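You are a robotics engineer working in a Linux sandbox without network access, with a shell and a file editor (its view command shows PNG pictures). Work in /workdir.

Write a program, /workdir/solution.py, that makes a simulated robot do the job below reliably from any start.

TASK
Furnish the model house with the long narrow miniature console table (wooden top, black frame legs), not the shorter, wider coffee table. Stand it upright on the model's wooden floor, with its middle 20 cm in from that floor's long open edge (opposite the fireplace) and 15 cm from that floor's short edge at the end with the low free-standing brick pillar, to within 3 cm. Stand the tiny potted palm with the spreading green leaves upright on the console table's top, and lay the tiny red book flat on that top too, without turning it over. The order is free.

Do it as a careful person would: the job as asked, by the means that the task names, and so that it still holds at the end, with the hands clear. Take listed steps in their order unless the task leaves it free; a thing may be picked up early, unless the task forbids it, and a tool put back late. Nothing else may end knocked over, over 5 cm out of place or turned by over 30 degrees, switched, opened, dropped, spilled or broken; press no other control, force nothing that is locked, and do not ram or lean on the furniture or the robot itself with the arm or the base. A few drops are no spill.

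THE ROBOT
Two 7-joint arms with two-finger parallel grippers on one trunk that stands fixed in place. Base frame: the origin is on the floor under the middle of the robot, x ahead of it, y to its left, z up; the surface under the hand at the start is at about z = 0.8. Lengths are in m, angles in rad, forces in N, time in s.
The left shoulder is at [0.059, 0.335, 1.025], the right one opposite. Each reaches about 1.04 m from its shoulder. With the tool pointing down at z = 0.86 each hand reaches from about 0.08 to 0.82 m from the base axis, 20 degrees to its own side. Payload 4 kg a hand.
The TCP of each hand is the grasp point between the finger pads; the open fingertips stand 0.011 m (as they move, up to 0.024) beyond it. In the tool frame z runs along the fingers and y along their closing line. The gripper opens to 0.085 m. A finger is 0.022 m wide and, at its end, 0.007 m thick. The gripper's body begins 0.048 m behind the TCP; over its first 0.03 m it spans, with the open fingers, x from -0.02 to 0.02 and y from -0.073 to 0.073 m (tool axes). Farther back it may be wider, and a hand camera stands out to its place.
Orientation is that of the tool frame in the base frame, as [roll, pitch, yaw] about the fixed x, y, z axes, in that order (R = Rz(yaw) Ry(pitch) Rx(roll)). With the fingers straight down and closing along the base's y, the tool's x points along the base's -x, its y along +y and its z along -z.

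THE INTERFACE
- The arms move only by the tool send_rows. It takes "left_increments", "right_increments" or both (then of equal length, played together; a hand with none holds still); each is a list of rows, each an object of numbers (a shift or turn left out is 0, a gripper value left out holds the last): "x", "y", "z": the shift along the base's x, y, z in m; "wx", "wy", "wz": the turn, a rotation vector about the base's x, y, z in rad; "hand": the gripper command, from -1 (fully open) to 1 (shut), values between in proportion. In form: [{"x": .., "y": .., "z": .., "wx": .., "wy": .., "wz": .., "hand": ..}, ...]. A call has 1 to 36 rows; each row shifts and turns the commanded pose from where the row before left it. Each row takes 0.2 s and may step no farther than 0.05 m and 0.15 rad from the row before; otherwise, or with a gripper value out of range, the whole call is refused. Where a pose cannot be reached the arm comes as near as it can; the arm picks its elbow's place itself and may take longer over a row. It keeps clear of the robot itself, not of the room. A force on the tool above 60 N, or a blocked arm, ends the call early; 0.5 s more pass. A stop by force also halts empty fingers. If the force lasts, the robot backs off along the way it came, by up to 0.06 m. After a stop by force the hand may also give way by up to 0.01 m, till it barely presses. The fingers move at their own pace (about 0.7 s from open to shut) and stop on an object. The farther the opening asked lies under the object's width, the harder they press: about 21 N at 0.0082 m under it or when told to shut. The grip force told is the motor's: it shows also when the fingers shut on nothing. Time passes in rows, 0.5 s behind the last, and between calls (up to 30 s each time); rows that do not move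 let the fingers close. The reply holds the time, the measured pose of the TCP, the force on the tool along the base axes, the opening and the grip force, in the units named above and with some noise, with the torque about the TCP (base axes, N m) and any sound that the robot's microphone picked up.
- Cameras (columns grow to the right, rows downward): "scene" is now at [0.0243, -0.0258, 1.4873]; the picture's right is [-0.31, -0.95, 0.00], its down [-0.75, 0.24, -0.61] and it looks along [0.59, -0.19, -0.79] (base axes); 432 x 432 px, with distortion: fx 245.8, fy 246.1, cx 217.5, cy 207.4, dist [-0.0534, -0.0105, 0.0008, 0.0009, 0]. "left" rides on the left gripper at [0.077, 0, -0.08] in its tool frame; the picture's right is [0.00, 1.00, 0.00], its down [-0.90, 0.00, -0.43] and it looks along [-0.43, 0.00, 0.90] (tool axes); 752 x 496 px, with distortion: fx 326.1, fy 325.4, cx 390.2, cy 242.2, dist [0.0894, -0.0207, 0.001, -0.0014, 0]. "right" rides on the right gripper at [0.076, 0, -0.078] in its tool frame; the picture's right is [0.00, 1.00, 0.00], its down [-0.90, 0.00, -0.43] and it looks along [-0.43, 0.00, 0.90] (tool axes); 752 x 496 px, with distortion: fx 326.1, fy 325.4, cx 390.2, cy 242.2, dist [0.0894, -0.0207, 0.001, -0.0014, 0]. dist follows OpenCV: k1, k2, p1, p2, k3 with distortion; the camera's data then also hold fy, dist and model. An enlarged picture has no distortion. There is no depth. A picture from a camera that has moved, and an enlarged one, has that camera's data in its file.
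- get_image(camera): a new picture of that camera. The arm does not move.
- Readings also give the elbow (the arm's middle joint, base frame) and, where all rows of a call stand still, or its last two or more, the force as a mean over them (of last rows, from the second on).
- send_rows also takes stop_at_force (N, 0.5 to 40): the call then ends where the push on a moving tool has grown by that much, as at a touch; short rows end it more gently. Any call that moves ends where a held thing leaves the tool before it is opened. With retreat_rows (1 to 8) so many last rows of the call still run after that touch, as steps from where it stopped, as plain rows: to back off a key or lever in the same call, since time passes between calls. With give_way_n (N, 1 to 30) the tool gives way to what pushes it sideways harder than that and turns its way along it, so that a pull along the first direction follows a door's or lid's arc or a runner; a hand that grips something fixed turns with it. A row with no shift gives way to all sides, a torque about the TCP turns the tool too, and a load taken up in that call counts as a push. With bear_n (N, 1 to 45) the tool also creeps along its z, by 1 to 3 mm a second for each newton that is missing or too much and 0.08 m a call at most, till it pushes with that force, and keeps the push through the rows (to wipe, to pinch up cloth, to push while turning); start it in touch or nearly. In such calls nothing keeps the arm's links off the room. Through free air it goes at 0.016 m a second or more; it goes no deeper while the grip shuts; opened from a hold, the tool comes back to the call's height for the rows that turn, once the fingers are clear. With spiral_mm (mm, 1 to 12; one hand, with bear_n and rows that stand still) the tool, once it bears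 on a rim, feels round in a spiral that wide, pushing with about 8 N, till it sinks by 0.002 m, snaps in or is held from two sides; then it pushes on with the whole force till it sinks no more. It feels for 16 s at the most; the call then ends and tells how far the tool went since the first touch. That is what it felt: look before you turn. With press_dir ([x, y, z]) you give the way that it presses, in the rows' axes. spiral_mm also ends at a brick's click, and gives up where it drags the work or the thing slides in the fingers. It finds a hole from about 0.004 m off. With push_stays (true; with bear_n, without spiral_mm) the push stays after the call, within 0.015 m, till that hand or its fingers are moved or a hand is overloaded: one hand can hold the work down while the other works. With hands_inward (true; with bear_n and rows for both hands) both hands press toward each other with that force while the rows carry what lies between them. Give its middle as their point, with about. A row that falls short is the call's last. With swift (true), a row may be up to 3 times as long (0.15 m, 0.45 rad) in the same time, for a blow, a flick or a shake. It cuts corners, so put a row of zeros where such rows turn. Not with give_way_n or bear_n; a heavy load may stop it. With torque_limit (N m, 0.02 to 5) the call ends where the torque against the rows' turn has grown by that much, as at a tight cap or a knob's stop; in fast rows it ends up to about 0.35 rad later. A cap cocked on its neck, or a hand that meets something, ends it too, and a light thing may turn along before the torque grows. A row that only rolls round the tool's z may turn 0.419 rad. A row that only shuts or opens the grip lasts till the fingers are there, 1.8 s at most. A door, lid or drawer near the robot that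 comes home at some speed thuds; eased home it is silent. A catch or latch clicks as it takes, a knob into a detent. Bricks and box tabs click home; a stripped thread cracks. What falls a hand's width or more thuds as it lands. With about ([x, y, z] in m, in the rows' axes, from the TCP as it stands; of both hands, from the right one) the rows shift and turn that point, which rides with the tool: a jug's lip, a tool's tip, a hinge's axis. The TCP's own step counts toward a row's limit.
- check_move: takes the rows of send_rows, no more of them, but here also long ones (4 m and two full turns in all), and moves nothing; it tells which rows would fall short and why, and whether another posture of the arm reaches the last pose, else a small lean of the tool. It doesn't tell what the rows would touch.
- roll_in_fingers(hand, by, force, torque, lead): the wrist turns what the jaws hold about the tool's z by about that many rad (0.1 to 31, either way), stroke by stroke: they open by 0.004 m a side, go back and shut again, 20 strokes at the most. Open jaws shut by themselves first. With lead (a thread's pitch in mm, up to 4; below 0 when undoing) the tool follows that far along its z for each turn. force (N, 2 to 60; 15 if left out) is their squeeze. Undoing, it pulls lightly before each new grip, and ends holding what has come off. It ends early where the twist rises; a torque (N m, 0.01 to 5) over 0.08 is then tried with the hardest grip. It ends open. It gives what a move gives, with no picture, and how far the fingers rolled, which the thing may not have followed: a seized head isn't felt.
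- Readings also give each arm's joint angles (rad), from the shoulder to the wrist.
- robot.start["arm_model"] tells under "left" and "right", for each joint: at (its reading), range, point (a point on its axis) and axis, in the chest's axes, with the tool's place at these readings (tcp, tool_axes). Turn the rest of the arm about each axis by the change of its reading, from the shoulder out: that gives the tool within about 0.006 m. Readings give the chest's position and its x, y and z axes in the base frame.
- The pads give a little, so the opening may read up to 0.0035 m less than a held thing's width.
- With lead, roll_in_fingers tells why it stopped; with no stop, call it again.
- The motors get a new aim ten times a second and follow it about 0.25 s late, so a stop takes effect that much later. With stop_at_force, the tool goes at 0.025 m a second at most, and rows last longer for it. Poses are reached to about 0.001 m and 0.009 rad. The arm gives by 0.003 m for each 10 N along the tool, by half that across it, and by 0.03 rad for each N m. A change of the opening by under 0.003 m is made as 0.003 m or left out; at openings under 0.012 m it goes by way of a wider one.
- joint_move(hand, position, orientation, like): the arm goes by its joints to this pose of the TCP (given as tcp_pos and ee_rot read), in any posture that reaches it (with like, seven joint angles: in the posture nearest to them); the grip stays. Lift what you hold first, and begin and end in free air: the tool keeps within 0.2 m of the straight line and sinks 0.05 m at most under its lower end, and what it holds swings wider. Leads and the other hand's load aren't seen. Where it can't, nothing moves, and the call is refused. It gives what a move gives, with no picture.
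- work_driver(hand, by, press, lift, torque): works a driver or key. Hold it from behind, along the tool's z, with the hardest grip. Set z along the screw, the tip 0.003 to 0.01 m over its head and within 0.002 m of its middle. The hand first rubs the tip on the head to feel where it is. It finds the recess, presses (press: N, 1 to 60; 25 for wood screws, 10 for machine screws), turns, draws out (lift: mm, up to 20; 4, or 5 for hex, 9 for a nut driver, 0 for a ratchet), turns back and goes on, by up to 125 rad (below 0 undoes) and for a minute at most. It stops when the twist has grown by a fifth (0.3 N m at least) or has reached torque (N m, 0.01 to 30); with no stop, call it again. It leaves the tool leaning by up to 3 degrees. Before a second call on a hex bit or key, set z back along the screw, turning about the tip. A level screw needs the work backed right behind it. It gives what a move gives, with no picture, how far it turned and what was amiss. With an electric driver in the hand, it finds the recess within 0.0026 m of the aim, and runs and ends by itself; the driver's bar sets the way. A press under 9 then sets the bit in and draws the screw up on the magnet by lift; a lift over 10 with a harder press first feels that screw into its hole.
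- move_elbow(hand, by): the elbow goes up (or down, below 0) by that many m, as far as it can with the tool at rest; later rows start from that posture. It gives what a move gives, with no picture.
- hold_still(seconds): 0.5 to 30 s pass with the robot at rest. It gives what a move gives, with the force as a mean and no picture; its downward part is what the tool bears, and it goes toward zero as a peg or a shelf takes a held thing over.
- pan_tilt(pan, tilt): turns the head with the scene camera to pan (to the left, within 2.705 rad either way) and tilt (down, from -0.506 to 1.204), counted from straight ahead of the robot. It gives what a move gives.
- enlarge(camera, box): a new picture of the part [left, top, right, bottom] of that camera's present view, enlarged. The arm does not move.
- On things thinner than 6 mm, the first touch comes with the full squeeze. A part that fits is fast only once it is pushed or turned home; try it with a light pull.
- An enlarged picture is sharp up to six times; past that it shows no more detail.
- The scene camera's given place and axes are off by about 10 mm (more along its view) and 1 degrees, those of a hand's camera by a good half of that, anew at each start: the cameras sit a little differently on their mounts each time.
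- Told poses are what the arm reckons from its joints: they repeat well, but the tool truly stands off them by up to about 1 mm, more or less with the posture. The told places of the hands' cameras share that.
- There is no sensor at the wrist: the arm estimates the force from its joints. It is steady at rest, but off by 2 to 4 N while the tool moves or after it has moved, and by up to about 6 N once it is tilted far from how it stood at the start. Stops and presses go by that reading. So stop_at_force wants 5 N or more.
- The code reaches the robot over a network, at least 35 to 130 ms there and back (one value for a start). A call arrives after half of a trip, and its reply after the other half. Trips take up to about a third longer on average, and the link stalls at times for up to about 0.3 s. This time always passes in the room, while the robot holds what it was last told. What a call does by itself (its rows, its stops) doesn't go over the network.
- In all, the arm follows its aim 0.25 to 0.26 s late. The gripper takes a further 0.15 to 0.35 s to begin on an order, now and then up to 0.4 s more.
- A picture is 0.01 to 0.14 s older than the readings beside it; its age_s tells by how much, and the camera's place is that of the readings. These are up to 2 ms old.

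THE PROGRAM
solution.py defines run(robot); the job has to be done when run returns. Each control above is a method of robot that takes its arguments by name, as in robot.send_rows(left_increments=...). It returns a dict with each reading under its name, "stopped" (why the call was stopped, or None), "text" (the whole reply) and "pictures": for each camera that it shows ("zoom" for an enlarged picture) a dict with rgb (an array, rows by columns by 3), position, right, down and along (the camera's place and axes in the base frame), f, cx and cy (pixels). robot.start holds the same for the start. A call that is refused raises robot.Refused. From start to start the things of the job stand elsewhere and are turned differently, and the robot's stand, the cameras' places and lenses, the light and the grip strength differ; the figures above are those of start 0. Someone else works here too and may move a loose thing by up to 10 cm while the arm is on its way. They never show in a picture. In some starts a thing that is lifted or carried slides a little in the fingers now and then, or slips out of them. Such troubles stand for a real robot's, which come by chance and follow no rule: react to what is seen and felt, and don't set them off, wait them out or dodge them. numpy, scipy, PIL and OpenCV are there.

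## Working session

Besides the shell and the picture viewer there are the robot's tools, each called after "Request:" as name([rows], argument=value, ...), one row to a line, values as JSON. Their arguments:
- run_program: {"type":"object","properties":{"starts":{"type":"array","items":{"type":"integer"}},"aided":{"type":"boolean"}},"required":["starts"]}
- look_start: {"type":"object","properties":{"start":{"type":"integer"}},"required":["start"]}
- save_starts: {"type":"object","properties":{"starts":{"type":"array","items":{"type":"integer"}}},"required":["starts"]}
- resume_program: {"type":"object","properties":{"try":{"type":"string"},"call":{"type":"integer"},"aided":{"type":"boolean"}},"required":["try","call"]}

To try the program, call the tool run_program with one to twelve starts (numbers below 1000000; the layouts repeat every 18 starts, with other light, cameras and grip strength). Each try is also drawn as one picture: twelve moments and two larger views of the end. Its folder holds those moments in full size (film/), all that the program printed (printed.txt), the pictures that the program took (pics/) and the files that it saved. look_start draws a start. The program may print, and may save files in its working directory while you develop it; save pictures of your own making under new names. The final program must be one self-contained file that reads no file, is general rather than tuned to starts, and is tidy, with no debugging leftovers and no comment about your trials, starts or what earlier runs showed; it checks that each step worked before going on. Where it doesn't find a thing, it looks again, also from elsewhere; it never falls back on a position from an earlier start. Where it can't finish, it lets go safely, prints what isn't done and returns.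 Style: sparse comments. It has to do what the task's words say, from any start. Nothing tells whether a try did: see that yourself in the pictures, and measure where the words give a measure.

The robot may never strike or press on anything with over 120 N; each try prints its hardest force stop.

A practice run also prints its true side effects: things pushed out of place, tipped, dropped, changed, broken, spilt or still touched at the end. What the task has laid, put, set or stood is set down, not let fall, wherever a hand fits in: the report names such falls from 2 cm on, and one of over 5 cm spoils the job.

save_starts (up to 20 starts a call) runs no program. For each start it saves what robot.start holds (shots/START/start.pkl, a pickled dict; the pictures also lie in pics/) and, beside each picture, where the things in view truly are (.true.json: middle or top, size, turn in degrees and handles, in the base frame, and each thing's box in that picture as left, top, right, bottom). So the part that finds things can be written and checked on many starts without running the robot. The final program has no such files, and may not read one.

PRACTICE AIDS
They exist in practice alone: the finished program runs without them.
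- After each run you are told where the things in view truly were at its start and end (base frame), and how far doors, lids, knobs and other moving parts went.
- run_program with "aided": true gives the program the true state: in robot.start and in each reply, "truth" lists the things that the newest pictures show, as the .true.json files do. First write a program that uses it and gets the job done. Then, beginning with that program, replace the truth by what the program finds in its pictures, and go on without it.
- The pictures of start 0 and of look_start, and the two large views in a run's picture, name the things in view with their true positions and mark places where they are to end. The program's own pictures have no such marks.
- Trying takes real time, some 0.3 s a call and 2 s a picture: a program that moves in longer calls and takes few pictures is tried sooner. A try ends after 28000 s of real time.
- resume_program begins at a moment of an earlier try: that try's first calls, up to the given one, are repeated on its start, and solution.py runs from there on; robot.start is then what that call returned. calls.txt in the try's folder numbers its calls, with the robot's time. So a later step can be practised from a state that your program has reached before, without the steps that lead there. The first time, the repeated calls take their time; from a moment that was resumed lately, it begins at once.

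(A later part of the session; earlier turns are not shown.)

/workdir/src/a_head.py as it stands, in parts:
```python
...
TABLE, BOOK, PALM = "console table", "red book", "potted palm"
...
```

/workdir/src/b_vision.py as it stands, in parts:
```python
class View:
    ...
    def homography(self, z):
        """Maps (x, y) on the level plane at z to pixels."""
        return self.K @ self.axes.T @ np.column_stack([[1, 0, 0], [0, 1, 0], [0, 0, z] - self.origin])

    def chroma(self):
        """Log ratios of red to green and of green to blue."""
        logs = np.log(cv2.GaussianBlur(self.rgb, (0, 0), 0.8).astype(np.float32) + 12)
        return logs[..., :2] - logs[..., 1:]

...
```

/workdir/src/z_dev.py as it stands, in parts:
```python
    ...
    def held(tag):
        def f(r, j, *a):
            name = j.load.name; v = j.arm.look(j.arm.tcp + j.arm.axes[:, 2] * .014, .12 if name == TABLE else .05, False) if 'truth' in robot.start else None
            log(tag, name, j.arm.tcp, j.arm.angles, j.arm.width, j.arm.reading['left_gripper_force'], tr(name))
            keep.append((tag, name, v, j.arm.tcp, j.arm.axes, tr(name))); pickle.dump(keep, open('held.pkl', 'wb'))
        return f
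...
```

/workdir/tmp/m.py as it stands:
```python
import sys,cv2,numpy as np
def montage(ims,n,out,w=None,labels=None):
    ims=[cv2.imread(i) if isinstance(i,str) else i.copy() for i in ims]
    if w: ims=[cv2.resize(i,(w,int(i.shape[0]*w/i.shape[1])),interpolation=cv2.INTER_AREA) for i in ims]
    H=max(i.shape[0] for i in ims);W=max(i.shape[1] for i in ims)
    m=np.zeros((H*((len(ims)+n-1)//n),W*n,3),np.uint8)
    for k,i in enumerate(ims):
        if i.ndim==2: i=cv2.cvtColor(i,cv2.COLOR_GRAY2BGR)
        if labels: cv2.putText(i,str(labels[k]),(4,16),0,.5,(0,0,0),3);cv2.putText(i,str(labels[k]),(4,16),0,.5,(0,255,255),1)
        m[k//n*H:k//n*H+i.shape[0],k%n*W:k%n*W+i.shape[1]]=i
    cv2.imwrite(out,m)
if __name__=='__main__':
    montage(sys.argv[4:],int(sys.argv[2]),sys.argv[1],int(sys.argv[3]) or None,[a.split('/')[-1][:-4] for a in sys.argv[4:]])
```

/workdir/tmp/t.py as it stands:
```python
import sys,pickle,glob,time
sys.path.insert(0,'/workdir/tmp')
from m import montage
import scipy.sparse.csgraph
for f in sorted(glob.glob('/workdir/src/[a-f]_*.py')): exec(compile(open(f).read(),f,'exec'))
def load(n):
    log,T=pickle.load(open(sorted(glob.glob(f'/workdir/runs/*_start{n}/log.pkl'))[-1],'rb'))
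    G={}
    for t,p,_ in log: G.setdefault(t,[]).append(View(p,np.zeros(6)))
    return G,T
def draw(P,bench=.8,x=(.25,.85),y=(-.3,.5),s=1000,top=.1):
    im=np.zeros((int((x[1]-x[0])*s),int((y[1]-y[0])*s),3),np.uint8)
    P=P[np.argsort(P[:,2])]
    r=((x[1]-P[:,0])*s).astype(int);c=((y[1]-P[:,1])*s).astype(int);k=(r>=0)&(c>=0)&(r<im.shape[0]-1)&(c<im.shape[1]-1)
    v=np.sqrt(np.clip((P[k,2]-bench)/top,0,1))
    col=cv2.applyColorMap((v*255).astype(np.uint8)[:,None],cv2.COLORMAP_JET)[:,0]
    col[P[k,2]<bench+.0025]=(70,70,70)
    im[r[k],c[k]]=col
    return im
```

```bash
cd /workdir/runs; for n in 101 102 105; do echo == $n; awk 'NR>12' 016_start$n/dev.txt | grep -v -e undone -e 'stop: .*force on the tool' | cut -c1-250 | sed 's/np.float..//g' | head -32; done
```

```text
== 101
#66 touch True off -0.8
#78 scan 4 [0.19, 0.94] ('table', [0.4516, -0.1486, 0.812], 0, ([0.451, -0.149, 0.831], 90.0, 0))
#86 scan 4 [0.3] (' book', [0.4491, 0.2247, 0.7993], 29, ([0.449, 0.225, 0.802], 119.0, 0))
#86 grasp red book [0.4491, 0.2247, 0.8233] [-1.0688, -0.0, 0.0] 0.016 0.027 (11.4, 7.8, (0.0))
#89 offset -0.00021624643804937652 
#91 touch True off 1.7
#95 SETBACK in pick the fingers missed the red book
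#107 scan 4 [0.19, 0.94] ('table', [0.4512, -0.1487, 0.8124], 0, ([0.451, -0.149, 0.831], 90.0, 0))
#115 scan 4 [0.29] (' book', [0.4613, 0.2292, 0.7996], 27, ([0.461, 0.229, 0.802], 117.0, 0))
#115 grasp red book [0.4613, 0.2292, 0.8236] [-1.0956, -0.0, 0.0] 0.016 0.027 (11.7, 12.7, (0.0))
#118 offset -0.0001219057545866588 
#120 touch True off 0.0
#123 picked red book [0.4615, 0.2288, 0.8244] [-1.096, 0.002, -0.0016] 0.0158 17.7 ([0.461, 0.23, 0.802], 117.0, 0)
#123 place [0.4162, -0.1487, 0.8494] 0.0
#123 way 44 len 0.56 z [10, 11, 11, 19, 12, 12, 13, 12, 21, 21, 24, 22, 22, 60, 60]
#124    stop: stopped in row 25 (left hand): the held thing left the tool; the commanded  [0.356, 0.0403, 0.8354] 0.0092 0.1
#136 scan 4 [0.19, 0.93] ('table', [0.4512, -0.1486, 0.8122], 0, ([0.451, -0.149, 0.831], 90.0, 0))
#144 scan 4 [0.34] (' book', [0.356, 0.0407, 0.8009], 29, ([0.356, 0.041, 0.802], 119.0, 4))
#144 grasp red book [0.3549, 0.0427, 0.8258] [-1.0652, 0.1, 0.0] 0.016 0.027 (4.0, 1.4, (0.0))
#147 offset 6.978569299676685e-05 
#149 touch True off -0.2
#152 picked red book [0.3547, 0.0431, 0.8262] [-1.068, 0.099, -0.0036] 0.0158 19.3 ([0.356, 0.041, 0.802], 118.0, 4)
#152 place [0.4162, -0.1486, 0.8492] 0.0
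#152 way 25 len 0.31 z [11, 12, 22, 24, 24, 22, 22, 60, 60]
#154 carried red book [0.4156, -0.1467, 0.8813] [-1.573, 0.101, -0.0004] 0.0158 19.1 ([0.416, -0.15, 0.858], 91.0, 2)
#155 touch True off 0.6
#167 scan 4 [0.2, 0.95] ('table', [0.4513, -0.1485, 0.8121], 0, ([0.451, -0.149, 0.831], 90.0, 0)) (' book', [0.4165, -0.1498, 0.8491], 1, ([0.417, -0.15, 0.851], 90.0, 0))
#175 scan 4  (' palm', [0.6171, 0.1343, 0.7994], 37, ([0.617, 0.135, 0.811], -120.0, 0))
#175 grasp potted palm [0.6171, 0.1343, 0.8254] [-0.9208, -0.0, 0.0] 0.0176 0.0286 (10.3, 14.0, 0)
#178 offset -1.5091954895352089e-05 
#180 touch True off 0.1
#183 picked potted palm [0.6168, 0.1342, 0.8252] [-0.923, -0.002, 0.0006] 0.0201 17.7 ([0.616, 0.134, 0.811], -120.0, 1)
== 102
#66 touch True off -1.1
#78 scan 4 [0.2, 0.88] ('table', [0.4509, -0.0966, 0.8133], 1, ([0.451, -0.097, 0.831], 90.0, 0))
#86 scan 4 [0.38] (' book', [0.394, 0.2534, 0.7999], 166, ([0.394, 0.253, 0.802], -104.0, 0))
#86 grasp red book [0.394, 0.2534, 0.8239] [1.3235, -0.0, 0.0] 0.016 0.027 (9.7, 5.3, (0.0))
#89 offset 3.703223094282341e-05 
#91 touch True off 1.0
#95 SETBACK in pick the fingers missed the red book
#107 scan 4 [0.2, 0.86] ('table', [0.4507, -0.0969, 0.8131], 0, ([0.451, -0.097, 0.831], 90.0, 0))
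#115 scan 4 [0.35] (' book', [0.382, 0.2431, 0.8], 166, ([0.382, 0.243, 0.802], -104.0, 0))
#115 grasp red book [0.3849, 0.2424, 0.824] [-0.2364, -0.0, 0.0] 0.012 0.019 (6.9, 9.7, (0.003))
#118 offset -0.0004732790602276503 
#120 touch True off 0.2
#123 picked red book [0.3847, 0.2419, 0.8243] [-0.232, -0.0, 0.0036] 0.0115 20.1 ([0.382, 0.243, 0.802], -103.0, 0)
#123 place [0.4157, -0.0971, 0.8501] 3.15
#123 way 32 len 0.42 z [12, 12, 12, 13, 12, 49, 38, 22, 24, 61, 61]
#124    stop: stopped in row 29 (left hand): the held thing left the tool; the commanded  [0.4167, -0.0385, 0.8516] 0.0064 0.1
#136 scan 4 [0.21, 0.87] ('table', [0.4505, -0.0963, 0.8127], 1, ([0.451, -0.097, 0.831], 90.0, 0)) (' book', [0.4154, -0.0192, 0.8127], 173, ([0.416, -0.019, 0.814], -98.0, 0))
#144 scan 4 [0.29, 0.31] (' book', [0.4154, -0.019, 0.8124], 172, ([0.416, -0.019, 0.814], -98.0, 0))
#144 grasp red book [0.4154, -0.019, 0.8364] [-0.1352, -0.0, 0.0] 0.012 0.023 (13.5, 14.0, (0.0))
#147 offset -0.00042259128886550193 
#149 touch True off -0.3
#152 picked red book [0.4151, -0.0202, 0.8365] [-0.133, 0.003, 0.0004] 0.0115 17.1 ([0.416, -0.02, 0.814], -97.0, 0)
#152 place [0.4155, -0.0966, 0.8497] 3.15
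#152 way 10 len 0.11 z [23, 23, 59, 59]
#154 carried red book [0.4155, -0.0971, 0.8807] [0.014, -0.002, 0.0016] 0.0115 16.8 ([0.416, -0.097, 0.859], -89.0, 0)
#155 touch True off -0.3
#167 scan 4 [0.21, 0.89] ('table', [0.4507, -0.0967, 0.8126], 1, ([0.451, -0.097, 0.831], 90.0, 0)) (' book', [0.4157, -0.0971, 0.8494], 1, ([0.416, -0.097, 0.851], -89.0, 0))
#175 scan 4  (' palm', [0.7056, 0.1809, 0.8003], 14, ([0.706, 0.181, 0.811], -168.0, 0))
#175 grasp potted palm [0.7056, 0.1809, 0.8263] [0.25, -0.0, 0.0] 0.0138 0.0248 (16.8, 13.4, 0)
#178 offset -0.00022454105532579514 
#180 touch False off -0.6
#183 picked potted palm [0.7051, 0.1808, 0.824] [0.25, -0.0, -0.0006] 0.0168 23.4 ([0.705, 0.181, 0.811], -166.0, 0)
== 105
#66 touch True off -0.1
#78 scan 4 [0.22, 0.85] ('table', [0.4501, -0.1977, 0.8109], 0, ([0.45, -0.198, 0.831], 90.0, 0))
#86 scan 4  (' book', [0.6092, 0.1871, 0.7995], 120, ([0.609, 0.187, 0.802], -150.0, 0)) (' palm', [0.6384, 0.1344, 0.8002], 32, ([0.638, 0.135, 0.811], 30.0, 0))
#86 grasp red book [0.6092, 0.1871, 0.8235] [0.5277, -0.0, 0.0] 0.016 0.027 (9.2, 4.6, (0.0))
#89 offset 0.00012847565498026923 
#91 touch True off 3.3
#95 SETBACK in pick the fingers missed the red book
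#107 scan 4 [0.23, 0.86] ('table', [0.4499, -0.1977, 0.8118], 0, ([0.45, -0.198, 0.831], 90.0, 0))
#115 scan 4  (' book', [0.5982, 0.1974, 0.7988], 121, ([0.598, 0.198, 0.802], -150.0, 0)) (' palm', [0.6378, 0.1347, 0.7996], 14, ([0.638, 0.135, 0.811], 30.0, 0))
#115 grasp red book [0.5982, 0.1974, 0.8228] [-1.0373, -0.0, 0.0] 0.012 0.023 (6.5, 12.2, (0.0))
#118 offset None 
#118 SETBACK in pick the red book is no longer where it was seen
#128 scan 4 [0.23, 0.94] ('table', [0.45, -0.1977, 0.8122], 0, ([0.45, -0.198, 0.831], 90.0, 0))
#136 scan 4  (' book', [0.523, 0.2024, 0.8003], 121, ([0.523, 0.203, 0.802], -148.0, 0)) (' palm', [0.6381, 0.1345, 0.801], 29, ([0.638, 0.135, 0.811], 30.0, 0))
#144 scan 4 [0.33] (' book', [0.5224, 0.2025, 0.7992], 122, ([0.523, 0.203, 0.802], -148.0, 0))
#144 grasp red book [0.5224, 0.2025, 0.8232] [0.5581, -0.0, 0.0] 0.016 0.027 (4.6, 10.3, (0.0))
#147 offset -2.5594597083812266e-05 
#149 touch True off 0.5
#152 picked red book [0.5229, 0.2026, 0.8241] [0.552, -0.0, -0.0006] 0.016 19.0 ([0.523, 0.203, 0.802], -148.0, 0)
#152 place [0.415, -0.1977, 0.8492] -0.0
#152 way 44 len 0.60 z [9, 9, 13, 18, 18, 29, 29, 23, 8, 12, 22, 22, 21, 60, 60]
#155 carried red book [0.4157, -0.1978, 0.8807] [-1.573, -0.002, -0.0016] 0.016 18.8 ([0.416, -0.198, 0.859], 90.0, 0)
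#156 touch True off 0.2
#168 scan 4 [0.24, 0.85] ('table', [0.4518, -0.1978, 0.8124], 0, ([0.45, -0.198, 0.831], 90.0, 0)) (' book', [0.4155, -0.1984, 0.8488], 0, ([0.415, -0.198, 0.851], 90.0, 0))
#176 scan 4  (' palm', [0.6379, 0.1345, 0.7993], 17, ([0.638, 0.135, 0.811], 30.0, 0))
#176 grasp potted palm [0.6379, 0.1353, 0.8253] [0.0382, -0.0, 0.0] 0.0144 0.0254 (10.3, 12.7, 0)
#179 offset -0.0002562722983430882 
#181 touch True off 0.7
#184 picked potted palm [0.6386, 0.1352, 0.8256] [0.038, 0.001, 0.0016] 0.0164 31.3 ([0.638, 0.134, 0.811], 28.0, 0)
#184 place [0.4568, -0.1978, 0.8494] 0.26
#184 way 35 len 0.45 z [12, 12, 8, 8, 9, 10, 21, 21, 20, 21, 60, 60]
#187 carried potted palm [0.4573, -0.1966, 0.8831] [0.0, 0.005, -0.0056] 0.0164 31.1 ([0.457, -0.198, 0.868], 26.0, 1)
```

```bash
cd /workdir/runs && awk 'NR>22' 016_start106/dev.txt | grep -v -e undone | cut -c1-300 | sed 's/np.float..//g' | head -52
```

```text
#96 way 26 len 0.34 z [24, 24, 25, 25, 24, 23, 23, 60, 60]
#98 carried red book [0.4162, -0.1522, 0.8779] [-1.562, -0.0, -0.0036] 0.016 17.5 ([0.416, -0.148, 0.856], -90.0, 1)
#99    stop: stopped in row 10 (left hand): the force on the tool changed by as much as  [0.4163, -0.1524, 0.8735] 0.016 18.2
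#99 touch True off 0.7
#111 scan 4 [0.22, 0.95] ('table', [0.4504, -0.1492, 0.8124], 1, ([0.45, -0.149, 0.831], 90.0, 0)) (' book', [0.4157, -0.1488, 0.8491], 1, ([0.416, -0.149, 0.851], -90.0, 0))
#119 scan 4  (' palm', [0.6181, 0.0594, 0.7991], 29, ([0.619, 0.059, 0.811], 58.0, 0))
#119 grasp potted palm [0.6181, 0.0594, 0.8251] [-1.0708, -0.0, 0.0] 0.0173 0.0283 (11.6, 14.0, 0)
#122 offset 9.414612783043008e-05 
#124    stop: stopped in row 11 (left hand): the force on the tool changed by as much as  [0.6177, 0.059, 0.8234] 0.0288 0.0
#124 touch True off 0.3
#127 picked potted palm [0.619, 0.059, 0.8255] [-1.068, -0.002, -0.0016] 0.0196 22.2 ([0.62, 0.059, 0.811], 58.0, 0)
#127 place [0.4554, -0.1492, 0.8494] 1.58
#127 way 22 len 0.31 z [10, 10, 22, 21, 22, 21, 59, 59]
#128    stop: stopped in row 21 (left hand): the held thing left the tool; the commanded  [0.5098, -0.0308, 0.8483] 0.0136 0.1
#140 scan 4 [0.2, 0.96] ('table', [0.4502, -0.1494, 0.8122], 0, ([0.45, -0.149, 0.831], 90.0, 0)) (' book', [0.4158, -0.1489, 0.8492], 0, ([0.416, -0.149, 0.851], -90.0, 0))
#148 scan 4 [0.54] (' palm', [0.4218, 0.0275, 0.7967], 160, ([0.424, 0.025, 0.805], -143.0, 79))
#156 scan 4 [0.44] (' palm', [0.4213, 0.0288, 0.7972], 23, ([0.424, 0.025, 0.805], -143.0, 79))
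#156 SETBACK in pick no room to take the potted palm
#164 scan 4 [0.21, 0.94] ('table', [0.4502, -0.1493, 0.8117], 1, ([0.45, -0.149, 0.831], 90.0, 0)) (' book', [0.4157, -0.1489, 0.8487], 1, ([0.416, -0.149, 0.851], -90.0, 0))
#172 scan 4  (' palm', [0.4223, 0.0265, 0.7961], 20, ([0.424, 0.025, 0.805], -143.0, 79))
#172 grasp potted palm [0.4218, 0.0264, 0.8221] [-1.4826, -0.0, 0.0] 0.0153 0.0263 (-0.8, -1.9, 0)
#175 offset 4.957231323765576e-06 
#177    stop: stopped in row 8 (left hand): the force on the tool changed by as much as w [0.4215, 0.0265, 0.8239] 0.0264 0.3
#178    stop: stopped in row 5 (left hand): the force on the tool changed by as much as w [0.4215, 0.0264, 0.8239] 0.0264 0.2
#178 touch True off 3.8
#181 picked potted palm [0.4219, 0.0262, 0.8261] [-1.487, -0.0, 0.0036] 0.02 29.8 ([0.424, 0.025, 0.806], -144.0, 79)
#181 place [0.4552, -0.1492, 0.8487] 1.86
#181 way 18 len 0.22 z [43, 22, 21, 21, 50, 59]
#183 carried potted palm [0.4558, -0.1491, 0.8823] [0.016, -0.002, 0.0036] 0.02 30.0 ([0.457, -0.147, 0.862], -58.0, 78)
#184    stop: stopped in row 12 (left hand): the force on the tool changed by as much as  [0.456, -0.1495, 0.8751] 0.02 29.5
#184 touch True off 0.2
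#196 scan 4 [0.21, 0.9] ('table', [0.4503, -0.1492, 0.8115], 1, ([0.45, -0.149, 0.831], 90.0, 0)) (' book', [0.4158, -0.149, 0.8483], 0, ([0.416, -0.149, 0.851], -90.0, 0)) (' palm', [0.4549, -0.1479, 0.8432], 115, ([0.457, -0.147, 0.855], -59.0, 79))
#204 scan 4 [0.24, 0.95] ('table', [0.4502, -0.1498, 0.8118], 0, ([0.45, -0.149, 0.831], 90.0, 0)) (' book', [0.4158, -0.1489, 0.8486], 1, ([0.416, -0.149, 0.851], -90.0, 0)) (' palm', [0.4551, -0.1485, 0.8432], 100, ([0.457, -0.147, 0.855], -59.0, 79))
#204 grasp potted palm [0.4551, -0.1485, 0.8692] [0.1792, -0.0, 0.0] 0.017 0.028 (1.1, 0.6, 0)
#207 offset -0.0002334932219399677 
#209    stop: stopped in row 7 (left hand): the force on the tool changed by as much as w [0.4555, -0.1488, 0.8719] 0.0276 0.1
#210    stop: stopped in row 6 (left hand): the force on the tool changed by as much as w [0.4555, -0.1491, 0.8719] 0.0276 0.0
#210 touch True off 4.7
#213 picked potted palm [0.4549, -0.1482, 0.8736] [0.181, -0.005, 0.0016] 0.02 21.7 ([0.457, -0.147, 0.855], -59.0, 79)
#213 place [0.4453, -0.1493, 0.8485] 1.58
#213 way 4 len 0.02 z [65, 59]
#215 carried potted palm [0.4454, -0.1479, 0.8811] [0.017, -0.005, -0.0016] 0.02 21.9 ([0.448, -0.147, 0.863], -68.0, 79)
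#216    stop: stopped in row 13 (left hand): the force on the tool changed by as much as  [0.4458, -0.1483, 0.8734] 0.02 21.8
#216 touch True off -0.1
#228 scan 4 [0.23, 0.95] ('table', [0.4502, -0.1483, 0.8123], 0, ([0.45, -0.149, 0.831], 90.0, 0)) (' book', [0.4159, -0.1483, 0.849], 1, ([0.416, -0.148, 0.851], -90.0, 0)) (' palm', [0.4464, -0.1479, 0.844], 92, ([0.448, -0.148, 0.855], -68.0, 79))
#236 scan 4 [0.25, 0.9] ('table', [0.4504, -0.1485, 0.8121], 1, ([0.45, -0.149, 0.831], 90.0, 0)) (' book', [0.4159, -0.1485, 0.8489], 1, ([0.416, -0.148, 0.851], -90.0, 0)) (' palm', [0.4461, -0.1482, 0.8441], 95, ([0.448, -0.148, 0.855], -68.0, 79))
#236 grasp potted palm [0.4461, -0.1482, 0.8701] [0.0792, -0.0, 0.0] 0.0171 0.0281 (1.3, 3.5, 0)
#239 offset -0.00021770044352018014 
#241 touch False off -2.4
#244 picked potted palm [0.4465, -0.1485, 0.8681] [0.082, 0.002, 0.0046] 0.024 35.0 ([0.449, -0.147, 0.855], -63.0, 79)
#244 place [0.4352, -0.1483, 0.8493] 1.57
#244 way 4 len 0.02 z [65, 60]
```

```bash
cd /workdir/runs && awk 'NR>22' 016_start106/dev.txt | grep -v -e undone -e 'scan 4' -e offset -e place| cut -c1-200 | sed 's/np.float..//g' | sed -n '33,62p'; grep -h -e 'picked' -e carried 016_*/dev.txt | grep palm | cut -c1-140 | head -10
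```

```text
#244 way 4 len 0.02 z [65, 60]
#246 carried potted palm [0.4356, -0.1483, 0.8837] [-0.005, 0.004, -0.0086] 0.024 35.3 ([0.438, -0.147, 0.871], -68.0, 79)
#247 touch False off -7.7
#247 way 10 len 0.11 z [60, 60, 21, 21]
#248 way 4 len 0.01 z [22, 22]
#249 way 4 len 0.01 z [22, 22]
#251 carried potted palm [0.4354, -0.067, 0.8432] [-0.0, -0.005, 0.0056] 0.0232 32.2 ([0.439, -0.064, 0.855], -65.0, 79)
#252    stop: stopped in row 4 (left hand): the force on the tool changed by as much as w [0.4355, -0.0667, 0.843] 0.0232 32.0
#252 touch True off 3.5
#272 grasp console table [0.4634, -0.0672, 0.8569] [0.001, -0.0, 0.0] 0.023 0.034 (7.3, 9.7, (0.024))
#278 picked console table [0.4639, -0.0675, 0.8573] [0.002, -0.0, -0.0036] 0.0236 18.4 ([0.439, -0.068, 0.831], 90.0, 0)
#278 way 10 len 0.12 z [76, 76, 29, 29]
#280 carried console table [0.474, -0.1484, 0.8661] [0.002, -0.0, -0.0036] 0.0236 18.9 ([0.449, -0.149, 0.84], 90.0, 0)
#281    stop: stopped in row 12 (left hand): the force on the tool changed by as much as  [0.4743, -0.1487, 0.8571] 0.0236 18.5
#281 touch True off -1.0
#301 grasp potted palm [0.4403, -0.1475, 0.8719] [0.2292, 0.3, -0.0] 0.0169 0.0279 (0.1, -3.6, -0.003)
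#306 touch False off -2.2
#309 picked potted palm [0.44, -0.1477, 0.8692] [0.223, 0.302, 0.0016] 0.0244 37.6 ([0.448, -0.143, 0.855], -51.0, 79)
#309 way 4 len 0.01 z [65, 61]
#310    stop: stopped in row 6 (left hand): the held thing left the tool; the commanded p [0.4318, -0.1492, 0.888] 0.0128 0.1
#330 grasp potted palm [0.4353, -0.1441, 0.8693] [0.341, -0.0, 0.0] 0.0169 0.0279 (1.1, -0.4, 0)
#335    stop: stopped in row 7 (left hand): the force on the tool changed by as much as w [0.4357, -0.1463, 0.8728] 0.0276 0.1
#335 touch True off 5.5
#338 picked potted palm [0.4358, -0.1452, 0.874] [0.345, -0.003, 0.0106] 0.0204 22.8 ([0.439, -0.145, 0.855], -59.0, 79)
#338 way 4 len 0.01 z [64, 60]
#340 carried potted palm [0.4274, -0.1498, 0.8826] [0.192, -0.001, 0.0086] 0.0204 22.0 ([0.431, -0.15, 0.863], -68.0, 79)
#341    stop: stopped in row 14 (left hand): the force on the tool changed by as much as  [0.4275, -0.1502, 0.874] 0.0204 22.4
#341 touch True off -0.1
#361 grasp potted palm [0.4283, -0.1504, 0.8705] [0.1792, -0.0, 0.0] 0.0169 0.0279 (1.2, 1.7, 0)
#366 touch False off -2.0
#183 picked potted palm [0.6168, 0.1342, 0.8252] [-0.923, -0.002, 0.0006] 0.0201 17.7 ([0.616, 0.134, 0.811], -120.0, 1)
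#186 carried potted palm [0.4563, -0.1488, 0.8838] [-0.0, 0.005, -0.0016] 0.0201 20.9 ([0.456, -0.15, 0.869], -67.0, 1)
#183 picked potted palm [0.7051, 0.1808, 0.824] [0.25, -0.0, -0.0006] 0.0168 23.4 ([0.705, 0.181, 0.811], -166.0, 0)
#186 carried potted palm [0.4955, -0.0959, 0.8815] [1.588, -0.0, 0.0016] 0.0168 23.3 ([0.496, -0.096, 0.868], -89.0, 0)
#126 picked potted palm [0.6996, 0.092, 0.8241] [-1.004, -0.0, 0.0006] 0.0168 19.4 ([0.701, 0.093, 0.811], 161.0, 0)
#129 carried potted palm [0.5042, -0.1504, 0.8806] [0.023, 0.002, -0.0016] 0.0168 19.1 ([0.504, -0.149, 0.867], -140.0, 0)
#125 picked potted palm [0.7012, 0.1286, 0.8259] [-0.454, -0.0, -0.0016] 0.0187 20.8 ([0.7, 0.129, 0.811], 125.0, 0)
#128 carried potted palm [0.5076, -0.2003, 0.8838] [-0.001, -0.0, -0.0004] 0.0187 20.1 ([0.506, -0.2, 0.869], 151.0, 0)
#184 picked potted palm [0.6386, 0.1352, 0.8256] [0.038, 0.001, 0.0016] 0.0164 31.3 ([0.638, 0.134, 0.811], 28.0, 0)
#187 carried potted palm [0.4573, -0.1966, 0.8831] [0.0, 0.005, -0.0056] 0.0164 31.1 ([0.457, -0.198, 0.868], 26.0, 1)
```

```bash
cd /workdir/tmp && cat > a.py <<'E'
from t import *
import pickle
ims=[]
def ortho(v,c,z,r=.022,n=260):
    s=2*r/n; H=v.homography(z)@np.array([[0,-s,c[0]+r],[-s,0,c[1]+r],[0,0,1]])
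    return cv2.warpPerspective(v.rgb[...,::-1],H,(n,n),flags=cv2.WARP_INVERSE_MAP|2)
for f in ('016_start106/scan119','016_start106/scan172','016_start106/scan204'):
    scan,T,bench,floor,m=pickle.load(open(f'/workdir/runs/{f}.pkl','rb'))
    c=np.array(T['miniature potted palm']['centre']); P=scan.points-c; P=P[(abs(P[:,:2])<.022).all(1)]
    im=np.zeros((260,260,3),np.uint8)
    for p in P[np.argsort(P[:,2])]:
        k=cv2.applyColorMap(np.uint8([[np.clip((p[2]+.011)/.022,0,1)*255]]),cv2.COLORMAP_JET)[0,0]
        cv2.circle(im,(int(130-p[1]*130/.022),int(130-p[0]*130/.022)),1,k.tolist(),-1)
    ims.append(np.hstack([im]+[ortho(v,c,c[2]) for v in scan.views]))
H=[]
for d,ks in (('016_start106',(0,1,2)),('016_start103',(0,1))):
    K=[k for k in pickle.load(open(f'/workdir/runs/{d}/held.pkl','rb')) if k[1]==PALM]
    H+=[cv2.resize(K[i][2].rgb[:,128:624,::-1],(260,260)) for i in ks]
ims.append(np.hstack(H))
cv2.imwrite('v.png',np.vstack(ims))
print(T['miniature potted palm'])
E
python3 a.py
```

```text
{'name': 'miniature potted palm', 'centre': [0.457, -0.147, 0.855], 'size': [0.021, 0.017, 0.021], 'yaw': -59.0, 'tilt': 79, 'foot_top_z': [0.84, 0.87]}
```

View /workdir/tmp/v.png

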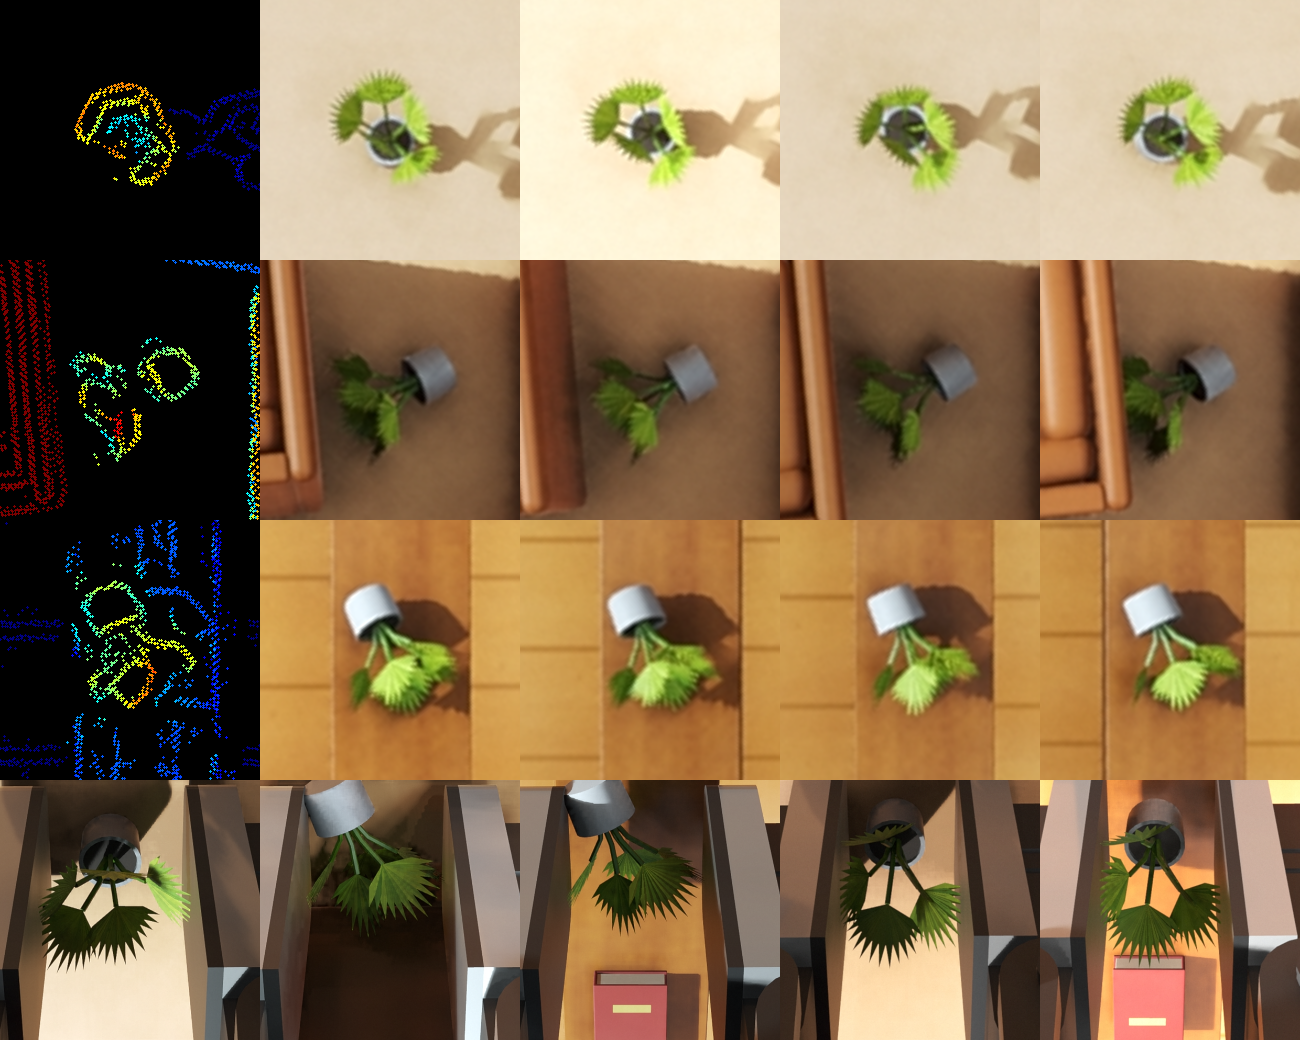

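```bash
cd /workdir/tmp && cat > a.py <<'E'
from t import *
import pickle
ims=[]
def ortho(v,img,c,z,r=.022,n=150):
    s=2*r/n; H=v.homography(z)@np.array([[0,-s,c[0]+r],[-s,0,c[1]+r],[0,0,1]])
    return cv2.warpPerspective(img,H,(n,n),flags=cv2.WARP_INVERSE_MAP|1)
for f in ('016_start106/scan119','016_start106/scan172','016_start106/scan204','016_start101/scan175','016_start102/scan175','016_start105/scan176','016_start103/scan118','016_start104/scan117','012_start100/scan087'):
    try: scan,T,bench,floor,m=pickle.load(open(f'/workdir/runs/{f}.pkl','rb'))
    except Exception as e: print(f,e); continue
    c=np.array(T['miniature potted palm']['centre']); v=scan.views[0]
    ch=v.chroma()-scan.tint
    J=lambda a:cv2.applyColorMap(np.uint8(np.clip((a+.4)/.8,0,1)*255),cv2.COLORMAP_JET)
    ims.append(np.vstack([ortho(v,x,c,c[2]) for x in (v.rgb[...,::-1].copy(),J(ch[...,0]),J(ch[...,1]),J(ch.sum(-1)))]))
    print(f,scan.tint.round(2))
cv2.imwrite('v.png',np.hstack(ims))
E
python3 a.py; python3 - <<'E'
import pickle
s=pickle.load(open('/workdir/shots/0/start.pkl','rb'))
m=s['arm_model']['left']
print([j['range'] for j in m['joints']] if 'joints' in m else m)
E
```

```text
016_start106/scan119 [0.07 0.13]
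016_start106/scan172 [0.07 0.13]
016_start106/scan204 [0.07 0.13]
016_start101/scan175 [0.14 0.05]
016_start102/scan175 [0.16 0.23]
016_start105/scan176 [0.16 0.27]
016_start103/scan118 [0.13 0.22]
016_start104/scan117 [0.16 0.22]
012_start100/scan087 [0.19 0.29]
{'at': [-0.11833, 0.33231, -0.42394, 1.48667, 0.13718, 1.3542, 2.82569], 'range': [[-3.05433, 3.05433], [-2.19911, 2.19911], [-3.05433, 3.05433], [0.03491, 2.53073], [-3.05433, 3.05433], [-2.04204, 2.04204], [-3.05433, 3.05433]], 'point': [[0.06, 0.33, -0.1284], [0.0594, 0.3353, 0.0], [0.1268, 0.3498, 0.1989], [0.1931, 0.3518, 0.3986], [0.3848, 0.2827, 0.3543], [0.4831, 0.2505, 0.3313], [0.4827, 0.2503, 0.1638]], 'axis': [[0.0, 0.0, -1.0], [-0.1181, 0.993, 0.0], [0.3239, 0.0385, 0.9453], [0.2786, 0.951, -0.1342], [0.9282, -0.3025, -0.2168], [0.3097, 0.9508, -0.0007], [-0.002, -0.0001, -1.0]], 'slides': [False, False, False, False, False, False, False], 'tcp': [0.4824, 0.2503, 0.0218], 'tool_axes': [[-1.0, -0.001, 0.002], [-0.001, 1.0, -0.0001], [-0.002, -0.0001, -1.0]]}
```

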